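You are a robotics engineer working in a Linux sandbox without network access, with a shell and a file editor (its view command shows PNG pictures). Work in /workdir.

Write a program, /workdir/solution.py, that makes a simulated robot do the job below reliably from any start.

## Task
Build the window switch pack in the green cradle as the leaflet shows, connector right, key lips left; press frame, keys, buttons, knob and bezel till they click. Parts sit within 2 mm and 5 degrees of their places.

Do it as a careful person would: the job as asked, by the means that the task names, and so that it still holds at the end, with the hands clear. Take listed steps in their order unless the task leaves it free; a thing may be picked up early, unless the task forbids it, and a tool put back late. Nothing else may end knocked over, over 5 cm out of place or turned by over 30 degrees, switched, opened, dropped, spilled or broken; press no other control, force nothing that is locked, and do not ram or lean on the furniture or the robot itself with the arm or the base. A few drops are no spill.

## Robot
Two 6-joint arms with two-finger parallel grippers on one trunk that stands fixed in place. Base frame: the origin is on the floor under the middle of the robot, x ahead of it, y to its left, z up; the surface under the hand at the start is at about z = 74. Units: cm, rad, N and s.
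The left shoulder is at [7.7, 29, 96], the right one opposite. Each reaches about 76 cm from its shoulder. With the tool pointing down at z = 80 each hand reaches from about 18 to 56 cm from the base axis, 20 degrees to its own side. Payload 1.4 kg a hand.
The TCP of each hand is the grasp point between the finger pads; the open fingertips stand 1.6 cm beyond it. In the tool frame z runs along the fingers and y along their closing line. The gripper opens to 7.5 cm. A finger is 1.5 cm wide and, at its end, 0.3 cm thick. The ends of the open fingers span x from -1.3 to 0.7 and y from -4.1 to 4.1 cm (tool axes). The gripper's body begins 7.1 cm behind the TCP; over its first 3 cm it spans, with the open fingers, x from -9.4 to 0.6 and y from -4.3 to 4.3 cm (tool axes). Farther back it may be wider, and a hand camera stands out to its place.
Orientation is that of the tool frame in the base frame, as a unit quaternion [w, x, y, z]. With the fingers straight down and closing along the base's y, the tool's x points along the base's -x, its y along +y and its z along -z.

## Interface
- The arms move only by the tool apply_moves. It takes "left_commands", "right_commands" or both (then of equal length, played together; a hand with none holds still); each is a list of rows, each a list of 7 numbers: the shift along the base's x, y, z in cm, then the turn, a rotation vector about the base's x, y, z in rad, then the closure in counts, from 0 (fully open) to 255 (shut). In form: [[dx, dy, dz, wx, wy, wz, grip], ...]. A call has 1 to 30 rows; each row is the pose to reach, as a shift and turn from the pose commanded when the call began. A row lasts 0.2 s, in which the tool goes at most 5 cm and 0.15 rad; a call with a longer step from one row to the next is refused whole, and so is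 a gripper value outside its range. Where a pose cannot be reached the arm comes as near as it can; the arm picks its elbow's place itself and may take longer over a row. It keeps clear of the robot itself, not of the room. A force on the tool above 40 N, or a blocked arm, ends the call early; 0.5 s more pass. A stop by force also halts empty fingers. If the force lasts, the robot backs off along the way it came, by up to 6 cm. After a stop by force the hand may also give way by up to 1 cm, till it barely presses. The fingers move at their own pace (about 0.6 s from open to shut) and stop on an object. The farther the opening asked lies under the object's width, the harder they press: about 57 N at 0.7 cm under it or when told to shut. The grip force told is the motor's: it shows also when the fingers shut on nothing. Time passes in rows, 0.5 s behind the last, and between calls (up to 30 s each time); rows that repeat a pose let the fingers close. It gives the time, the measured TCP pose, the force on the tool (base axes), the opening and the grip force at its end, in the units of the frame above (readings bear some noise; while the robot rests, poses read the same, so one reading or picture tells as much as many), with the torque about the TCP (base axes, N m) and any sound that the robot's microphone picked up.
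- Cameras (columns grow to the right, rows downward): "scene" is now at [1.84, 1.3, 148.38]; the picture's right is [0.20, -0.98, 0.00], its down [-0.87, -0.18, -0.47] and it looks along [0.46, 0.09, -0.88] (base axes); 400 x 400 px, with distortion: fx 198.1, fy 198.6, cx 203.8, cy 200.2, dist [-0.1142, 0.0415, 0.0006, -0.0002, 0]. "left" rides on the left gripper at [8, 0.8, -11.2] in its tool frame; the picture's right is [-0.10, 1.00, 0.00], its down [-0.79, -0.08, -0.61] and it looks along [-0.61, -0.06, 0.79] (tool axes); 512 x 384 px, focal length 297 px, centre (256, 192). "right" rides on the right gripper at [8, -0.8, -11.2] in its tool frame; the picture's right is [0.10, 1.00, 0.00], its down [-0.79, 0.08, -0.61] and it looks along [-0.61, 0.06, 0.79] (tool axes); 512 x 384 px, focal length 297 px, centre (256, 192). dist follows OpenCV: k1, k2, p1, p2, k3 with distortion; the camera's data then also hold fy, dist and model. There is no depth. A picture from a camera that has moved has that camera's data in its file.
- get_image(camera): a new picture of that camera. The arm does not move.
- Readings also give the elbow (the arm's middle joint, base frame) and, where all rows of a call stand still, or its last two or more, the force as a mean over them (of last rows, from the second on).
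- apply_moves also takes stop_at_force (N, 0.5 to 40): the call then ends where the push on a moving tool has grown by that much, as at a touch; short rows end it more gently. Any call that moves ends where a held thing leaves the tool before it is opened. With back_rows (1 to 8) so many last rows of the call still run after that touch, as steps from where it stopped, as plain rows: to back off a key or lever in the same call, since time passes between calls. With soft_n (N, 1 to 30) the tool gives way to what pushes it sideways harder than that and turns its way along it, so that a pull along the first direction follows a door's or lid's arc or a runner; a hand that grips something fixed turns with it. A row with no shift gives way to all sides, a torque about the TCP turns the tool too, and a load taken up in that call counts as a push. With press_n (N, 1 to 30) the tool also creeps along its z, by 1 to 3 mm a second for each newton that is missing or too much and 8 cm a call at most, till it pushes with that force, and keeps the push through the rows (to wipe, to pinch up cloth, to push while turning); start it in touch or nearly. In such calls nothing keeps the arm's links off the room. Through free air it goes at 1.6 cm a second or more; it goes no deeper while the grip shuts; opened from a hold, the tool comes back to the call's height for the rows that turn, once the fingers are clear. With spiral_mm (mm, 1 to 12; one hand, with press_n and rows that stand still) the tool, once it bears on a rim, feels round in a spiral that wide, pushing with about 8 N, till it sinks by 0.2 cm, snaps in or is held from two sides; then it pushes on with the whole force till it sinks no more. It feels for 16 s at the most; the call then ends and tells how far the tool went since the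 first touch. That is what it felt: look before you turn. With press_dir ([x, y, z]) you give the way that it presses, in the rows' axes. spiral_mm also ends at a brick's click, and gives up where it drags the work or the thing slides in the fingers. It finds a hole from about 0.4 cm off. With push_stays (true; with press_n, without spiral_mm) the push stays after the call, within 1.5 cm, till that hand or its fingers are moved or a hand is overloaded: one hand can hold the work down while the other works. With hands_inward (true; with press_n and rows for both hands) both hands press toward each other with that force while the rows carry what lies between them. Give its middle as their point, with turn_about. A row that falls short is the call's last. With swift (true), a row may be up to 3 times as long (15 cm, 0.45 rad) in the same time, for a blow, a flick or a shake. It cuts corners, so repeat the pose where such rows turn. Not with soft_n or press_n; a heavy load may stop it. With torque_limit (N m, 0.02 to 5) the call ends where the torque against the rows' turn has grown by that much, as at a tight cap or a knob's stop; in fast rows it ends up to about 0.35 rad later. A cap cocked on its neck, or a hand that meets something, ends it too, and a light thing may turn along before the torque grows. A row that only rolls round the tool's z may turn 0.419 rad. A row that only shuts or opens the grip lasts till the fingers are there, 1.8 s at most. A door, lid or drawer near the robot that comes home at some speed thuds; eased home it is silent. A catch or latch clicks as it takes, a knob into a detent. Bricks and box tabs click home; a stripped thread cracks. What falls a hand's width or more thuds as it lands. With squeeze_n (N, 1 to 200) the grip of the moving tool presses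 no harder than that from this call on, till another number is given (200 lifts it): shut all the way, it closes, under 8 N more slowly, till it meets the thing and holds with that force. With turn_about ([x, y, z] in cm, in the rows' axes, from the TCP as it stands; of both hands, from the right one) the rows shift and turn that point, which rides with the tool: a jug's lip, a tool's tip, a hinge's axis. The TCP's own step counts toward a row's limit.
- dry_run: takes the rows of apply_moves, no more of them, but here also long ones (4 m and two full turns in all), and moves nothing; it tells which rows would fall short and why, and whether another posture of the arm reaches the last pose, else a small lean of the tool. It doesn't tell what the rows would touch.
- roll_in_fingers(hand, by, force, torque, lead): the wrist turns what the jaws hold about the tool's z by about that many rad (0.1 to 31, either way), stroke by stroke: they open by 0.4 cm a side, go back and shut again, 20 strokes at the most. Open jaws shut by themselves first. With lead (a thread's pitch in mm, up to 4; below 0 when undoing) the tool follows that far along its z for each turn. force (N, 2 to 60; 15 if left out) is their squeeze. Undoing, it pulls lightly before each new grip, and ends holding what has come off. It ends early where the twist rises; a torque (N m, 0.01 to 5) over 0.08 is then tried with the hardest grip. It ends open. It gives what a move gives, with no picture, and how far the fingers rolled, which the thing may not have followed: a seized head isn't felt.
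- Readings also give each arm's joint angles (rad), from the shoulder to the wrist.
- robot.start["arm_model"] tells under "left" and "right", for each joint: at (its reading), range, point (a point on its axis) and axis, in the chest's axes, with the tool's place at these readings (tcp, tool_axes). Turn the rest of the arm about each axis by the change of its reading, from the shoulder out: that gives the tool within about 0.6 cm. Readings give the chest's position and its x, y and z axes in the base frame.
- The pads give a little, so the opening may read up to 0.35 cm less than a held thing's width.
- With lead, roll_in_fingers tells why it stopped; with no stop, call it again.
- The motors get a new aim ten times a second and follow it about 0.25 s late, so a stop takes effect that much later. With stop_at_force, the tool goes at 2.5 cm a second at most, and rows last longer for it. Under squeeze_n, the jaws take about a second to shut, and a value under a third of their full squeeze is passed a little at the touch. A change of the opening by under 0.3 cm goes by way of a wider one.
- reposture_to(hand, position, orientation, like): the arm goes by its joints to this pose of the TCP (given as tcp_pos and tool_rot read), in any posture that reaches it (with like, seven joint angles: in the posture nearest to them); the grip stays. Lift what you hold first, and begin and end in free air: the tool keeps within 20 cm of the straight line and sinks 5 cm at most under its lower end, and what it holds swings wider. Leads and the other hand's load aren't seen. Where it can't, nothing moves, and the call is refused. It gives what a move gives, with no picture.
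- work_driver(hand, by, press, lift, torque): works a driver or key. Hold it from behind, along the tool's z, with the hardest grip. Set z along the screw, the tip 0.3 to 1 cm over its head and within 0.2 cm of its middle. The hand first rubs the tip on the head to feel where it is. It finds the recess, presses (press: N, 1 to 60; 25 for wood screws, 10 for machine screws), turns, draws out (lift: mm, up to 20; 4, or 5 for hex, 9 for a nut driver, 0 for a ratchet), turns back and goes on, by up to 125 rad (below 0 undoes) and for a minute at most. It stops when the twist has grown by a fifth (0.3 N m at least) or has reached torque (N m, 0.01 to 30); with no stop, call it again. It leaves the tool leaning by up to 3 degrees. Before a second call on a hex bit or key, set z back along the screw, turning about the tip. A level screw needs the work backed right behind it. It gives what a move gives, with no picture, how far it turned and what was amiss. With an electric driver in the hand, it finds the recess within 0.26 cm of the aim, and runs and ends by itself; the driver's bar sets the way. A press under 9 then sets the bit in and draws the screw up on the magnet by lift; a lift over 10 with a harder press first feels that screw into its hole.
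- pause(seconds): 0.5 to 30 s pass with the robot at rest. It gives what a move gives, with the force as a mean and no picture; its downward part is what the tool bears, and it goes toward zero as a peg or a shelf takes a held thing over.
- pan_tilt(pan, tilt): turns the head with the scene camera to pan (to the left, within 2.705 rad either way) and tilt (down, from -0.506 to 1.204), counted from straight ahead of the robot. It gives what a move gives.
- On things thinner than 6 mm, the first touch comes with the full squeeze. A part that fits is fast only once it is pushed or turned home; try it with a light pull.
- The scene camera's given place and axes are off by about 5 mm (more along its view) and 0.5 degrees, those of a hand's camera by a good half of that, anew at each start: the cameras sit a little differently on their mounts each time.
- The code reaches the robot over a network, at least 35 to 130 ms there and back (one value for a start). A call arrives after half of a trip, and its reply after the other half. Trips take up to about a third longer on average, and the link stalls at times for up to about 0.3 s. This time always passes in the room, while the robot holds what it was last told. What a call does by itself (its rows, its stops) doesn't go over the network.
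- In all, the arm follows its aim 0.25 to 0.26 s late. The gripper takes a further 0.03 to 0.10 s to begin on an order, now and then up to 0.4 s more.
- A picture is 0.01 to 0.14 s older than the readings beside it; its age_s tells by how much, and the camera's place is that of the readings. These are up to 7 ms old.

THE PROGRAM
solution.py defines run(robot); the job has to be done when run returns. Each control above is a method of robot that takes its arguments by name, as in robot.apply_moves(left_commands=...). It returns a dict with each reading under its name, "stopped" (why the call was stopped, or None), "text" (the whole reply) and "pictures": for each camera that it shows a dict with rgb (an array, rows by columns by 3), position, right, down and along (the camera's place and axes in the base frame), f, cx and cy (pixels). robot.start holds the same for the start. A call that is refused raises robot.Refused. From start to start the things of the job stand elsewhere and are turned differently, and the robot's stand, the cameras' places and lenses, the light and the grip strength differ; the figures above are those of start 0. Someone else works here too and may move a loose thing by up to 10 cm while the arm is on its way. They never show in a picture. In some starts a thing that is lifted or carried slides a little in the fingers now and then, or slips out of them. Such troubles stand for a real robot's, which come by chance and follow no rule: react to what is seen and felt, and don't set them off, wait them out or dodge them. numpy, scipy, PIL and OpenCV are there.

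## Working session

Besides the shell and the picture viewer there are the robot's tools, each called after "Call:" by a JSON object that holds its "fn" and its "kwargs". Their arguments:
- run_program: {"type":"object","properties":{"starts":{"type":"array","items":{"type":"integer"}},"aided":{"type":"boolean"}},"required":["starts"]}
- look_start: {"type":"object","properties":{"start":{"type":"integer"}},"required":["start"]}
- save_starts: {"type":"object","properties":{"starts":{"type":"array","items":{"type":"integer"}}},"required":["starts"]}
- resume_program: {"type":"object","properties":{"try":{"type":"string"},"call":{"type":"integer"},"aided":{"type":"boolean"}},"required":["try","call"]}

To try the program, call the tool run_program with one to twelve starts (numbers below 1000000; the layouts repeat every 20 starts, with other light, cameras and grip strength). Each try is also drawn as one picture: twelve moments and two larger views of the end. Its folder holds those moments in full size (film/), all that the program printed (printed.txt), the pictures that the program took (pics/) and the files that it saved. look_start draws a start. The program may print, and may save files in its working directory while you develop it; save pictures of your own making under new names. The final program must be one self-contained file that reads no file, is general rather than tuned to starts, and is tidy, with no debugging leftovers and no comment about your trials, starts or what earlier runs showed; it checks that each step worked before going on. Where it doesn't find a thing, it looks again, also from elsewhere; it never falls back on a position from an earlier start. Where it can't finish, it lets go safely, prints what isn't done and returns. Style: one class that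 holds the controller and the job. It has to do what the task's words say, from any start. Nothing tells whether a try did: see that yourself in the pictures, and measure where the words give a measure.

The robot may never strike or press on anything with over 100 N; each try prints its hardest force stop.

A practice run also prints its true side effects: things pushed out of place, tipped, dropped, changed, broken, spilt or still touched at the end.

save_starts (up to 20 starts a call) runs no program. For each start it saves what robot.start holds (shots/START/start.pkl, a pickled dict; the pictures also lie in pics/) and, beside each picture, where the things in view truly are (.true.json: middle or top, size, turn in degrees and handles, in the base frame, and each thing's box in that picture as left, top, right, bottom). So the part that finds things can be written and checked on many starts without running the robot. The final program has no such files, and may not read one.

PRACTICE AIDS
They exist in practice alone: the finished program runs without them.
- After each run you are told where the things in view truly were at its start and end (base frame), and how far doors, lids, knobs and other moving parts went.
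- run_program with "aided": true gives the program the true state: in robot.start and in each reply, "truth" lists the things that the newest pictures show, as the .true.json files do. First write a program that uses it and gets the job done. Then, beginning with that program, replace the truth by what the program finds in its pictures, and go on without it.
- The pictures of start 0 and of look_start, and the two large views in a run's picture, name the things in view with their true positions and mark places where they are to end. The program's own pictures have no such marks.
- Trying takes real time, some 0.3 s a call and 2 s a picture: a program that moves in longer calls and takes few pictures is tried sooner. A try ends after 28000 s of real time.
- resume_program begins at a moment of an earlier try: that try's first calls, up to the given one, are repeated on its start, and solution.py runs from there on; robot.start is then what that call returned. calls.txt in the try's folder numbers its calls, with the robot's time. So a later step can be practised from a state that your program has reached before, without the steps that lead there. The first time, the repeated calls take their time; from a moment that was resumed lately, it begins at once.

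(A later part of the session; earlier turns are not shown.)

```bash
cd /workdir/dev && wc -l src/*.py && cat src/a_geo.py src/b_shapes.py
```

```text
   152 src/a_geo.py
   203 src/b_shapes.py
   194 src/c_vis.py
   202 src/d_find.py
   159 src/e_kin.py
   257 src/f_move.py
   417 src/g_see.py
    92 src/h_plan.py
   410 src/i_job.py
  2086 total
"""Builds the window switch pack in its cradle.

Lengths are in cm, angles in rad unless a name or a comment says degrees. A pose is a 4 x 4 matrix. A part's own frame
has x toward the connector, y toward the pins and z up, with the origin in the middle of its underside.
"""
import contextlib
import functools
import itertools
from types import SimpleNamespace as Record

import cv2
import numpy as np
from numpy.lib.stride_tricks import sliding_window_view
from scipy import fft, ndimage
from scipy.spatial.distance import cdist


# ---------------------------------------------------------------------------------------------------------- poses

def rotation(vector):
    return cv2.Rodrigues(np.array(vector, float))[0]


def rotvec(matrix):
    """Rotation vector of a rotation matrix, exact for tiny angles too."""
    half = np.array([matrix[2, 1] - matrix[1, 2], matrix[0, 2] - matrix[2, 0], matrix[1, 0] - matrix[0, 1]]) / 2
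    sine, cosine = np.sqrt(half @ half), (np.trace(matrix) - 1) / 2
    if sine > 1e-6:
        return half * np.arctan2(sine, cosine) / sine
    return half if cosine > 0 else cv2.Rodrigues(np.array(matrix))[0].ravel()


def pose(position=(0, 0, 0), turn=(0, 0, 0)):
    """Pose from a position and a rotation vector or matrix."""
    result = np.eye(4)
    result[:3, :3] = rotation(turn) if np.ndim(turn) == 1 else turn
    result[:3, 3] = position
    return result


def inverse(a):
    return pose(-a[:3, 3] @ a[:3, :3], a[:3, :3].T)


def moved(a, points):
    return np.asarray(points) @ a[:3, :3].T + a[:3, 3]


def carried(poses, points):
    """Like moved, for many poses at once."""
    return points @ np.swapaxes(poses[..., :3, :3], -1, -2) + poses[..., None, :3, 3]


def offset(a, b):
    """Shift and turn that lead from pose a to pose b, in the axes of a."""
    return np.concatenate([(b[:3, 3] - a[:3, 3]) @ a[:3, :3], rotvec(a[:3, :3].T @ b[:3, :3])])


def raised(a, height):
    return pose((0, 0, height)) @ a


def heading(a):
    return np.arctan2(a[1, 0], a[0, 0])


def norm(vectors):
    return np.linalg.norm(vectors, axis=-1)


def unit(vectors):
    return vectors / (norm(vectors)[..., None] + 1e-12)


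def squared_up(matrix):
    left, _, right = np.linalg.svd(matrix)
    return left @ right


def quaternion_matrix(quaternion):
    vector = np.array(quaternion[1:], float)
    return rotation(unit(vector) * 2 * np.arctan2(norm(vector), quaternion[0]))


def node(local, parent=None, shape=None, sigma=None, **more):
    """A rigid thing, placed relative to its parent. With sigma (3 shifts, 3 turns) pictures may correct its pose."""
    return Record(local=local, prior=local, parent=parent, shape=shape, sigma=sigma, lit=True, **more)


def world(thing):
    return thing.local if thing.parent is None else world(thing.parent) @ thing.local


def lineage(thing):
    return [] if thing is None else [thing] + lineage(thing.parent)


def among(thing, things):
    return any(thing is other for other in things)


# --------------------------------------------------------------------------------------------------------- shapes

def solid(lower, upper, colour, probed=True):
    """Convex solid between two rings of points. The edges of a probed one are looked for in pictures."""
    lower, upper = np.array(lower, float), np.array(upper, float)
    corners = np.vstack([lower, upper])
    pairs = [(i, (i + 1) % len(lower)) for i in range(len(lower))]
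    faces = [lower, upper] + [np.array([lower[i], lower[j], upper[j], upper[i]]) for i, j in pairs]
    normals = unit(np.array([np.cross(face, np.roll(face, -1, 0)).sum(0) for face in faces]))
    centres = np.array([face.mean(0) for face in faces])
    normals *= np.sign(((centres - corners.mean(0)) * normals).sum(1))[:, None]
    edges = [(upper[i], upper[j]) for i, j in pairs]
    if norm(upper[0] - lower[0]) > 0.03:
        edges += [(lower[i], lower[j]) for i, j in pairs] + list(zip(lower, upper))
    return Record(corners=corners, normals=normals, levels=(normals * centres).sum(1),
                  colour=np.array(colour, np.float32), edges=edges if probed else [])


def prism(outline, z0, z1, colour, probed=True):
    return solid([(x, y, z0) for x, y in outline], [(x, y, z1) for x, y in outline], colour, probed)


def block(x0, x1, y0, y1, z0, z1, colour, probed=True):
    return prism([(x0, y0), (x1, y0), (x1, y1), (x0, y1)], z0, z1, colour, probed)


def slab(half_x, half_y, z0, z1, colour, x=0.0, y=0.0, probed=True):
    return block(x - half_x, x + half_x, y - half_y, y + half_y, z0, z1, colour, probed)


def disc(x, y, radius, z0, z1, colour, sides=10, probed=True):
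    angles = np.arange(sides) * 2 * np.pi / sides
    radius *= 2 / (1 + np.cos(np.pi / sides))
    return prism(np.c_[x + radius * np.cos(angles), y + radius * np.sin(angles)], z0, z1, colour, probed)


def shape_of(solids, piece=0.45):
    """Joins solids, and cuts their edges into the short pieces that are looked for in pictures."""
    starts, steps = [np.zeros((0, 3))], [np.zeros((0, 3))]
    for a, b in (edge for part in solids for edge in part.edges):
        count = max(1, round(norm(b - a) / piece))
        starts.append(a + (np.arange(count)[:, None] + 0.5) / count * (b - a))
        steps.append(np.tile((b - a) / count, (count, 1)))
    corners = np.vstack([part.corners for part in solids])
    return Record(solids=solids, mids=np.vstack(starts), spans=np.vstack(steps), low=corners.min(0),
                  high=corners.max(0))



def box_corners(shape):
    return np.array(list(itertools.product(*zip(shape.low, shape.high))))

# ------------------------------------------------------------------------------------------- the parts of the job

TABLE = 74.0
PLATE = 0.75
MAT = (80, 160, 205)
BOTH = (1, -1)
CORNERS = list(itertools.product(BOTH, BOTH))
KEY_COLUMN, BUTTON_COLUMN, ROW = 2.1, 5.8, 1.2
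PINS = [(4.2, 1.4), (-4.2, 1.4)]


def cradle_shape():
    def wall(x0, x1, y0, y1, cut_x, cut_y):
        foot = [(x0, y0), (x1, y0), (x1, y1), (x0, y1)]
        top = [(x0 + cut_x, y0 + cut_y), (x1, y0 + cut_y), (x1, y1), (x0 + cut_x, y1)]
        green = (55, 115, 65)
        return [prism(foot, 0, 0.46, green), solid([(*p, 0.46) for p in foot], [(*p, 0.63) for p in top], green)]

    solids = [block(-8.37, 9.19, -4.79, 4.79, -PLATE, 0, (125, 125, 125)),
              block(-3.11, 3.11, -4.57, -3.64, 0, 0.04, (210, 210, 200)), *wall(-7.44, -8.03, -3.14, 3.14, -0.13, 0)]
    for sy in BOTH:
        solids += wall(7.44, 8.03, sy * 1.26, sy * 3.14, 0.13, 0)
    for sx, sy in CORNERS:
        solids += wall(sx * 4.01, sx * 7.44, sy * 2.55, sy * 3.14, 0, sy * 0.13)
        solids.append(disc(0.4 + sx * 7.8, sy * 4.02, 0.38, 0.05, 0.2, (185, 185, 180)))
    return shape_of(solids)


def rack_shape():
    holes = [slab(0.47, 0.47, 0.85, 0.855, (70, 70, 70), x) for x in (-6, -2, 2, 6)]
    return shape_of([slab(7.63, 1.42, 0, 0.85, (185, 187, 187))] + holes)


def rails_shape():
    rails = [slab(0.4, 6.2, 0.25, 1.24, (185, 187, 187), s * 5.2) for s in BOTH]
    return shape_of([slab(6.21, 6.21, 0, 0.25, (110, 110, 110))] + rails)


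def rest_shape():
    rails = [slab(0.5, 2.4, 0.2, 0.98, (185, 187, 187), s * 5.2) for s in BOTH]
    return shape_of([slab(5.7, 2.4, 0, 0.2, (110, 110, 110))] + rails)


def housing_shape():
    grey = (60, 58, 60)
    solids = [slab(7.4, 2.5, 0, 0.55, grey), block(7.4, 8.86, -1.13, 1.13, 0, 0.93, (200, 197, 187))]
    solids += [block(sx * 7.24, sx * 7.4, -2.5, 2.5, 0.55, 1.14, grey) for sx in BOTH]
    solids += [block(sx * 1.52, sx * 7.24, sy * 2.35, sy * 2.5, 0.55, 1.14, grey) for sx, sy in CORNERS]
    return shape_of(solids + [disc(x, y, 0.15, 0.55, 1.8, grey, 6, False) for x, y in PINS])


def board_shape():
    solids = [slab(7.1, 2.2, 0, 0.16, (35, 120, 55))]
    for x, y in PINS:
        solids += [disc(x, y, 0.39, 0.16, 0.165, (205, 210, 200)), disc(x, y, 0.23, 0.16, 0.17, (30, 30, 30), 8)]
    for (sx, sy), x in itertools.product(CORNERS, (KEY_COLUMN, BUTTON_COLUMN)):
        solids.append(disc(sx * x, sy * ROW, 0.425, 0.16, 0.165, (205, 170, 60)))
    return shape_of(solids)


def pad_shape():
    beige = (215, 207, 187)
    solids = [slab(7.11, 2.21, 0, 0.22, beige)] + [disc(x, y, 0.23, 0.22, 0.225, (40, 40, 40), 8) for x, y in PINS]
    for (sx, sy), x in itertools.product(CORNERS, (KEY_COLUMN, BUTTON_COLUMN)):
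        solids.append(disc(sx * x, sy * ROW, 0.435, 0.22, 0.45, beige))
    return shape_of(solids)


def frame_shape():
    white = (225, 222, 210)
    solids = [slab(7.4, 2.51, 0, 0.3, white)] + [disc(x, y, 0.22, 0.3, 0.305, (50, 50, 50), 8) for x, y in PINS]
    for sx, sy in CORNERS:
        post, socket = (sx * BUTTON_COLUMN, sy * ROW), (sx * KEY_COLUMN, sy * ROW)
        solids += [slab(0.55, 0.55, 0.3, 0.7, white, *post), slab(0.31, 0.31, 0.7, 1.3, white, *post),
                   slab(0.85, 0.85, 0.3, 0.62, white, *socket), slab(0.67, 0.67, 0.62, 1.09, white, *socket),
                   slab(0.525, 0.525, 1.09, 1.095, (70, 70, 65), *socket)]
    return shape_of(solids)


def bezel_shape(on_mat):
    grey = (95, 95, 98)
    solids = [slab(0.61, 2.2, 1.25, 1.49, grey)] + [slab(7.5, 2.66, 0, 0.01, np.multiply(MAT, 0.4), probed=False)] * on_mat
    for s in BOTH:
        solids += [block(s * 3.59, s * 4.98, -2.2, 2.2, 1.25, 1.49, grey),
                   block(s * 6.61, s * 7.79, -2.2, 2.2, 1.25, 1.49, grey),
                   block(-7.79, 7.79, s * 2.2, s * 2.86, 1.25, 1.49, grey),
                   block(-7.79, 7.79, s * 2.66, s * 2.86, 0, 1.25, grey),
                   block(s * 7.5, s * 7.79, -2.66, 2.66, 0, 1.25, grey)]
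    solids += [block(sx * 4.98, sx * 6.61, sy * 2.04, sy * 2.2, 1.25, 1.49, grey) for sx, sy in CORNERS]
    return shape_of(solids)


def pusher_shape():
    rings = [[(sx * half, sy * half, z) for sx, sy in ((1, 1), (-1, 1), (-1, -1), (1, -1))]
             for half, z in ((0.29, 0), (0.395, 0.24), (0.395, 1.84), (0.29, 2))]
    return shape_of([solid(a, b, (235, 135, 65)) for a, b in zip(rings, rings[1:])], 0.35)


def key_shape(cap, mark):
    def section(x, low, top):
        return [(x, s * y, z) for s in BOTH for y, z in ((0.925, low), (0.925, top - 0.15), (0.84, top))[::s]]

    sections = [section(-1.38, 1.53, 1.77), section(-0.27, 1.43, 1.76), section(1.04, 1.38, 1.56)]
    arrow = prism([(-0.74, 0), (-0.24, -0.33), (-0.24, 0.33)], 1.765, 1.78, mark)
    return shape_of([slab(1.1, 0.93, 0, 1.45, (40, 45, 50)), arrow]
                    + [solid(a, b, cap) for a, b in zip(sections, sections[1:])], 0.35)


def button_shape(colour):
    return shape_of([slab(0.69, 0.69, 0, 1.47, colour)], 0.35)


def knob_shape():
    black = (35, 42, 48)
    return shape_of([disc(0, 0, 0.735, 0, 1.95, black, 14), disc(0, 0, 0.56, 2.04, 2.06, (165, 165, 165), 12)], 0.35)


def finger_shape(side):
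    def ring(up, inner, outer):
        back = -FINGER_HALF - 0.85 * (up - FINGER_SECTIONS[0, 0])
        return [(x, side * y, FINGER_END - up) for x, y in ((FINGER_HALF, inner), (FINGER_HALF, outer), (back, outer), (back, inner))]

    rings = [ring(*section) for section in FINGER_SECTIONS]
    return shape_of([solid(a, b, (60, 62, 62), k < 2) for k, (a, b) in enumerate(zip(rings, rings[1:]))])


FINGER_END, FINGER_HALF = 1.62, 0.65
FINGERTIP = np.array([0, 0, FINGER_END - 0.4])
FINGER_SECTIONS = np.array([(0.22, -0.01, 0.268), (2.85, 0.065, 0.753), (6.68, 0.314, 2.33), (8.92, 0.32, 2.33)])
FINGERS = [finger_shape(side) for side in BOTH]
FINGER_SKIN = np.array([(x, y, FINGER_END - up) for up in (0, 0.4, 0.8, 1.3, 2, 2.8, 4, 5.5)
                        for x in np.linspace(FINGER_HALF, -FINGER_HALF - 0.8 * up, int(3.6 + min(up, 3) * 1.4))
                        for y in (0, np.interp(up, FINGER_SECTIONS[:, 0], FINGER_SECTIONS[:, 2]))])
KNUCKLES = np.array([(x, y * half, z) for x, half, z in ((-9.4, 4.3, -7.1), (9.5, 2, -10)) for y in np.linspace(-1, 1, 5)])
HAND_SPHERES = np.array([(x, y, z, 3.25) for x, z in ((-7.3, -8.3), (-2, -8.65)) for y in (-3.4, 3.4)]
                        + [(-4.4, 0, -13, 4), (-4.4, 0, -17, 4.5), (3.5, 0, -12.5, 1.6), (8.3, 0, -11.6, 1.9)])
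PALM = shape_of([block(-9.4, 0.6, -4.3, 4.3, -9.6, -6.2, (60, 62, 62), False),
                 disc(-4.4, 0, 3, -20, -9.6, (60, 62, 62), 8, False)])
SHAPES = {
    "cradle": cradle_shape(), "rack": rack_shape(), "rails": rails_shape(), "rest": rest_shape(),
    "housing": housing_shape(), "board": board_shape(), "pad": pad_shape(), "frame": frame_shape(),
    "bezel": bezel_shape(True), "lifted bezel": bezel_shape(False), "pusher": pusher_shape(), "knob": knob_shape(),
    "silver key": key_shape((185, 188, 185), (25, 25, 25)), "black key": key_shape((45, 43, 42), (195, 195, 190)),
    "red button": button_shape((185, 50, 45)), "green button": button_shape((55, 145, 75)),
    "blue button": button_shape((55, 85, 175)),
    "leaflet": shape_of([block(-21.5, 21.5, 0, 12, -1, 30, (205, 200, 188), False)]),
    "chest": shape_of([block(-12, 16.5, -42, 42, 79, 85.3, (60, 60, 60), False)]),
}

STANDS = ["rack", "rails", "rest"]
LONG = ["housing", "board", "pad", "frame", "bezel"]

# The leaflet's steps: the part, the part that guides it, its place, how far over that place it first meets something,
# and whether it clicks.
STEPS = [Record(kind=kind, base=base, seat=pose((x, y, z)), entry=entry, clicks=clicks) for kind, base, x, y, z, entry, clicks in [
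    ("housing", "cradle", 0, 0, 0.8, 0.6, False),
    ("board", "housing", 0, 0, 1.38, 1.2, False),
    ("pad", "housing", 0, 0, 1.52, 1.05, False),
    ("frame", "housing", 0, 0, 1.96, 0.6, True),
    *[("pusher", "frame", sx * KEY_COLUMN, sy * ROW, 1.93, 1.1, False) for sx in (-1, 1) for sy in BOTH],
    *[("silver key", "frame", -KEY_COLUMN, sy * ROW, 2.58, 0.55, True) for sy in BOTH],
    *[("black key", "frame", KEY_COLUMN, sy * ROW, 2.58, 0.55, True) for sy in BOTH],
    ("red button", "frame", -BUTTON_COLUMN, -ROW, 2.67, 0.65, True),
    ("knob", "frame", -BUTTON_COLUMN, ROW, 2.67, 0.65, True),
    ("green button", "frame", BUTTON_COLUMN, -ROW, 2.67, 0.65, True),
    ("blue button", "frame", BUTTON_COLUMN, ROW, 2.67, 0.65, True),
    ("bezel", "frame", 0, 0, 2.0, 1.5, True),
]]

# Where a part is taken from above: x or (x, y), the directions (degrees from x) that the hand may face, the width between the
# fingers, the height of the top there, and how deep the fingertips go below it. With the first of these it is built in.
ALONG, ACROSS_IT, ALL_ROUND = (0, 180), (90, 270), (0, 90, 180, 270)
HANDLES = {
    "housing": [((-2.5, 2.5), ALONG, 5.0, 1.15, [0.9]), ((-5.8, 5.8), ALONG, 5.0, 1.15, [0.95]),
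                ((-7.32,), ACROSS_IT, 0.16, 1.15, [0.55]), ((8.05,), ACROSS_IT, 1.62, 1.15, [0.58])],
    "board": [((0,), ALONG, 4.4, 0.16, [0.6, 0.4, 0.16]), ((-5.8, -3, 3, 5.8), ALONG, 4.4, 0.16, [0.65, 0.16])],
    "pad": [((0,), ALONG, 4.42, 0.22, [0.7, 0.45, 0.22]), ((-5.8, -3, 3, 5.8), ALONG, 4.42, 0.22, [0.7, 0.22])],
    "frame": [((0,), ALONG, 5.0, 0.3, [0.65, 0.3]), ((-4, 4), ALONG, 5.0, 0.3, [0.7, 0.3])],
    "bezel": [((0,), ALONG, 5.72, 1.49, [1.05]), ((-6, -3, 3, 6), ALONG, 5.72, 1.49, [1.2]),
              (list(itertools.product((-4.28, 0, 4.28), (-1.2, 0, 1.2))), ACROSS_IT, 1.3, 1.49, [0.7])],
    "pusher": [((0,), ALL_ROUND, 0.8, 2.0, [0.95])],
    "key": [((0,), ALONG, 1.88, 1.76, [1.05]), ((-0.5, 0.5), ALONG, 1.88, 1.76, [1.05])],
    "button": [((0,), ALL_ROUND, 1.4, 1.47, [1.0])],
    "knob": [((0,), range(0, 360, 15), 1.48, 2.05, [1.15])],
}

# Where a finger may press on a part.
PRESS_SPOTS = {
    "housing": [(x, -0.3, 0.58) for x in (0, -5.5, 5.5)], "board": [(x, 1.0, 0.16) for x in (0, -2.6, 2.6)],
    "pad": [(0, 1.0, 0.22), (-4, -0.3, 0.22), (4, -0.3, 0.22)], "frame": [(x, 0, 0.3) for x in (0, -4.1, 4.1)],
    "bezel": [(x, 0, 1.49) for x in (0, -4.3, 4.2)], "pusher": [(0, 0, 2.0)], "key": [(0, 0, 1.74)],
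    "button": [(0, 0, 1.47)], "knob": [(0, 0, 2.05)],
}

# The faces that a small part may lie on, as turns from upright, each with the angle (degrees) after which it looks the same.
ON_SIDE, ON_END, ON_TOP = rotation((np.pi / 2, 0, 0)), rotation((0, np.pi / 2, 0)), rotation((np.pi, 0, 0))
LIES = {
    "pusher": [(np.eye(3), 90), (ON_END, 180)],
    "knob": [(np.eye(3), 15), (ON_END, 360), (ON_TOP, 15)],
    "button": [(np.eye(3), 90), (ON_END, 360), (ON_TOP, 90)],
    "key": [(turn, 360) for turn in (np.eye(3), ON_SIDE, ON_SIDE.T, ON_END, ON_END.T, ON_TOP)],
}
```

```bash
cd /workdir/dev && cat src/c_vis.py
```

```text
# ------------------------------------------------------------------------------------- fitting shapes to pictures

def project(view, points, camera=None):
    """Pixels and depths of points given in the base frame."""
    camera = world(view) if camera is None else camera
    local = (points - camera[:3, 3]) @ camera[:3, :3]
    return local[..., :2] / np.maximum(local[..., 2:], 0.1) * view.focal + view.centre, local[..., 2]


def rays(view, pixels):
    flat = (np.asarray(pixels) - view.centre) / view.focal
    return np.concatenate([flat, np.ones_like(flat[..., :1])], -1) @ world(view)[:3, :3].T


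def on_plane(view, pixels, height):
    origin, way = world(view)[:3, 3], rays(view, pixels)
    return origin + way * (height - origin[2]) / np.minimum(way[..., 2:], -1e-3)


def sample(image, pixels):
    grid = np.asarray(pixels, np.float32).reshape(len(pixels), -1, 2)
    values = cv2.remap(image, grid, None, cv2.INTER_LINEAR, borderMode=cv2.BORDER_REPLICATE)
    return values.reshape(pixels.shape[:-1] + image.shape[2:])


def cast(view, things, pixels):
    """What the pixels should show: depth, colour and the index of the thing (-1 for the mat)."""
    camera, ways = world(view), rays(view, pixels)
    depth, owner = np.full(len(pixels), 1e3), np.full(len(pixels), -1)
    colour = np.tile(np.float32(MAT), (len(pixels), 1))
    u, v = pixels[:, 0].copy(), pixels[:, 1].copy()
    first, last = pixels.min(0), pixels.max(0)
    for index, thing in enumerate(things):
        place = world(thing)
        seen_from = inverse(place) @ camera
        box, ahead = project(view, box_corners(thing.shape), seen_from)
        if ahead.max() < 1 or (box.min(0) > last).any() or (box.max(0) < first).any():
            continue
        for part in thing.shape.solids:
            outline = project(view, part.corners, seen_from)[0]
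            (u0, v0), (u1, v1) = outline.min(0), outline.max(0)
            near = np.flatnonzero((u >= u0) & (u <= u1) & (v >= v0) & (v <= v1))
            if not len(near):
                continue
            normals = part.normals @ place[:3, :3].T
            slope = normals @ ways[near].T + 1e-12
            reach = (part.levels - part.normals @ seen_from[:3, 3])[:, None] / slope
            entries = np.where(slope < 0, reach, 0)
            entry = entries.max(0)
            hit = (entry > 0) & (entry < np.where(slope > 0, reach, 1e3).min(0)) & (entry < depth[near])
            shade = 0.58 + 0.42 * thing.lit * np.maximum(normals[entries[:, hit].argmax(0), 2], -0.4)
            near = near[hit]
            depth[near], owner[near], colour[near] = entry[hit], index, shade[:, None] * part.colour
    return depth, colour, owner


BLOOM = 0.22  # pixels by which a bright face looks larger than it is
ACROSS = np.arange(-3.25, 3.3, 0.5)
WINDOW = np.arange(-4, 4.1, 0.5)
SPREAD = np.exp(-0.5 * ((WINDOW[:, None] - ACROSS[1:] + 0.25) / 1.1) ** 2).astype(np.float32) * 0.181


def probes(view, thing, scene, most=260):
    """The visible pieces of a thing's edges, each with the run of colour that is expected across it."""
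    place = world(thing)
    mids, spans = thing.shape.mids, thing.shape.spans
    pixel, depth = project(view, moved(place, mids))
    along = project(view, moved(place, mids + spans / 2))[0] - project(view, moved(place, mids - spans / 2))[0]
    normal = unit(along[:, ::-1] * (1, -1))
    keep = np.flatnonzero((depth > 2) & (norm(along) > 1.2) & (sample(view.usable, pixel) > 0.99))
    things = [thing] + [other for other in scene if other is not thing]
    if len(keep):
        sides = pixel[keep, None] + normal[keep, None] * np.array([-0.1, 0.1])[:, None]
        far, colour, _ = cast(view, things, sides.reshape(-1, 2))
        in_front = np.abs(far.reshape(-1, 2).min(1) - depth[keep]) < 0.006 * depth[keep]
        keep = keep[in_front & (norm(colour[::2] - colour[1::2]) > 22)]
    if not len(keep):
        return None
    keep = keep[np.linspace(0, len(keep) - 1, min(most, len(keep))).astype(int)]
    line = pixel[keep, None] + normal[keep, None] * ACROSS[:, None]
    far, colour, owner = (a.reshape(len(keep), len(ACROSS), *a.shape[1:]) for a in cast(view, things, line.reshape(-1, 2)))
    steps = np.diff(colour, axis=1)
    foreign = np.where(far[:, 1:] < far[:, :-1], owner[:, 1:], owner[:, :-1]) != 0
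    foreign[:, len(ACROSS) // 2 - 1] = False
    jump = steps[:, len(ACROSS) // 2 - 1]
    hue_change = norm(unit(colour[:, len(ACROSS) // 2 - 1] + 25) - unit(colour[:, len(ACROSS) // 2] + 25))
    muting = np.float32(np.clip(3 * hue_change, 0, 0.7))[:, None, None]
    template = SPREAD @ (steps - muting * steps.mean(2, keepdims=True))
    strength = np.sqrt((template ** 2).sum((1, 2))) + 1e-3
    return Record(view=view, thing=thing, index=keep, points=mids[keep], pixel=pixel[keep], normal=normal[keep],
                  along=along[keep], jump=jump, muting=muting, template=template / strength[:, None, None], strength=strength,
                  crowding=(norm(steps) * foreign).sum(1) / (norm(jump) + 1))


def match(probe, reach):
    """Looks for each piece of edge within reach pixels across it; notes where it lies and how well it agrees."""
    shifts = np.arange(-reach - 0.5, reach + 0.6, 0.5)
    across = np.arange(len(shifts) + len(WINDOW) + 5) * 0.5 + shifts[0] + WINDOW[0] - 1.5
    grid = (probe.pixel[:, None, None] + probe.normal[:, None, None] * across[:, None]
            + probe.along[:, None, None] * np.linspace(-0.32, 0.32, 5)[:, None, None])
    run = sample(probe.view.image, grid).mean(1)
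    run -= probe.muting * run.mean(2, keepdims=True)
    slope = ndimage.gaussian_filter1d(run, 1.2, axis=1, order=1, mode="nearest")[:, 3:-3]
    likeness = np.einsum("nsck,nkc->ns", sliding_window_view(slope, len(WINDOW), axis=1), probe.template)
    support = norm(probe.template)
    support = np.minimum(1, 5 * support / (support.max(1, keepdims=True) + 1e-9))
    energy = np.einsum("nsk,nk->ns", sliding_window_view((slope ** 2).sum(2), len(WINDOW), axis=1), support)
    score = likeness / np.sqrt(energy + (0.15 * probe.strength[:, None]) ** 2 + 6)
    peak = (likeness[:, 1:-1] >= likeness[:, :-2]) & (likeness[:, 1:-1] > likeness[:, 2:])
    score = np.where(peak, np.clip(score[:, 1:-1], 0, 1), 0)
    best = (score * (1 - 0.25 * (shifts[1:-1] / reach) ** 2)).argmax(1)
    rows = np.arange(len(best))
    before, top, after = (likeness[rows, best + k] for k in range(3))
    probe.shift = shifts[best + 1] + np.clip(0.25 * (after - before) / np.maximum(2 * top - before - after, 1e-6), -0.25, 0.25)
    probe.shift += BLOOM * np.tanh(probe.jump.mean(1) / 40)
    probe.score = score[rows, best]
    probe.target = probe.pixel + probe.normal * probe.shift[:, None]
    variance = 0.25 ** 2 + (3.0 / np.maximum(top, 0.1)) ** 2 + (0.8 * probe.crowding) ** 2 + (1 / norm(probe.along)) ** 2
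    probe.weight = np.clip((probe.score - 0.4) / 0.35, 0, 1) / variance
    return probe


def slide(probe, reach):
    """Looks for all pieces of edge together, shifted by up to reach pixels in any direction."""
    view = probe.view
    if not hasattr(view, "slopes"):
        soft = cv2.GaussianBlur(view.image, (0, 0), 1.3)
        view.slopes = np.concatenate([cv2.Sobel(soft, -1, 1, 0), cv2.Sobel(soft, -1, 0, 1)], 2) / 8
        view.slopes *= (view.usable / np.sqrt((view.slopes ** 2).sum(2) + 30))[..., None]
    reach = int(reach)
    padded = np.pad(view.slopes, ((reach, reach), (reach, reach), (0, 0)))
    wanted = (probe.normal[:, :, None] * unit(probe.jump)[:, None]).reshape(-1, 6).astype(np.float32)
    total = np.zeros((2 * reach + 1,) * 2)
    for (u, v), direction in zip(np.round(probe.pixel).astype(int), wanted):
        total += np.maximum(padded[v:v + 2 * reach + 1, u:u + 2 * reach + 1] @ direction, 0) ** 2
    rows, columns = np.mgrid[-reach:reach + 1, -reach:reach + 1]
    best = (total * (1 - 0.1 * (rows ** 2 + columns ** 2) / reach ** 2)).argmax()
    probe.target = probe.pixel + (columns.flat[best], rows.flat[best])
    probe.weight = np.full(len(wanted), 5 / len(wanted))
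    return probe


def adjust(measured, free, tolerance):
    """Moves the free nodes so that the edges fall where they were found. Returns the information gained."""
    size = 6 * len(free)
    stiffness = np.concatenate([1 / np.square(item.sigma) for item in free])
    for scale in (4, 2, 1, 1):
        information, pull = np.zeros((size, size)), np.zeros(size)
        for probe in measured:
            camera, points = world(probe.view), moved(world(probe.thing), probe.points)
            pixel, depth = project(probe.view, points)
            miss = ((probe.target - pixel) * probe.normal).sum(1)
            slope = np.c_[probe.normal * probe.view.focal, -((pixel - probe.view.centre) * probe.normal).sum(1)]
            slope = slope / depth[:, None] @ camera[:3, :3].T
            jacobian = np.zeros((len(miss), size))
            for k, item in enumerate(free):
                sign = among(item, lineage(probe.thing)) - among(item, lineage(probe.view))
                if sign:
                    place = world(item)
                    jacobian[:, 6 * k:6 * k + 3] = sign * slope @ place[:3, :3]
                    jacobian[:, 6 * k + 3:6 * k + 6] = sign * np.cross(points - place[:3, 3], slope) @ place[:3, :3]
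            weight = probe.weight / (1 + (miss / (tolerance * scale)) ** 2) ** 2
            information += jacobian.T @ (jacobian * weight[:, None])
            pull += jacobian.T @ (miss * weight)
        drift = np.concatenate([offset(item.prior, item.local) for item in free])
        step = np.linalg.solve(information + np.diag(stiffness), pull - stiffness * drift)
        for item, change in zip(free, step.reshape(-1, 6)):
            item.local = item.local @ pose(change[:3], change[3:])
    return information


def fit(pairs, free, scene, reaches=(4, 2, 1.5)):
    """Fits the free nodes to the pictures. pairs lists (view, thing); a reach over 6 pixels is searched as a whole.

    The result tells for each pair the share of its edges that were found, and how many there are in view.
    """
    result = Record(share=np.zeros(len(pairs)), count=np.zeros(len(pairs)), information=np.zeros((6 * len(free),) * 2))
    for reach in reaches:
        found = [probes(view, thing, scene) for view, thing in pairs]
        measured = [(slide if reach > 6 else match)(probe, reach) for probe in found if probe]
        if measured and free:
            result.information = adjust(measured, free, 50 if reach > 6 else 0.3 + 0.4 * reach)
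    result.found = found
    for k, probe in enumerate(found):
        if probe:
            pixel, depth = project(probe.view, moved(world(probe.thing), probe.points))
            miss = ((probe.target - pixel) * probe.normal).sum(1) / np.hypot(1, 0.04 * probe.view.focal / depth)
            probe.miss = miss
            worth = np.minimum(norm(probe.jump), 90) * np.minimum(norm(probe.along), 5)
            result.share[k] = np.average(np.clip((probe.score - 0.3) / 0.35, 0, 1) * np.exp(-miss ** 4), weights=worth + 1e-6)
            result.count[k] = len(miss)
    return result
```

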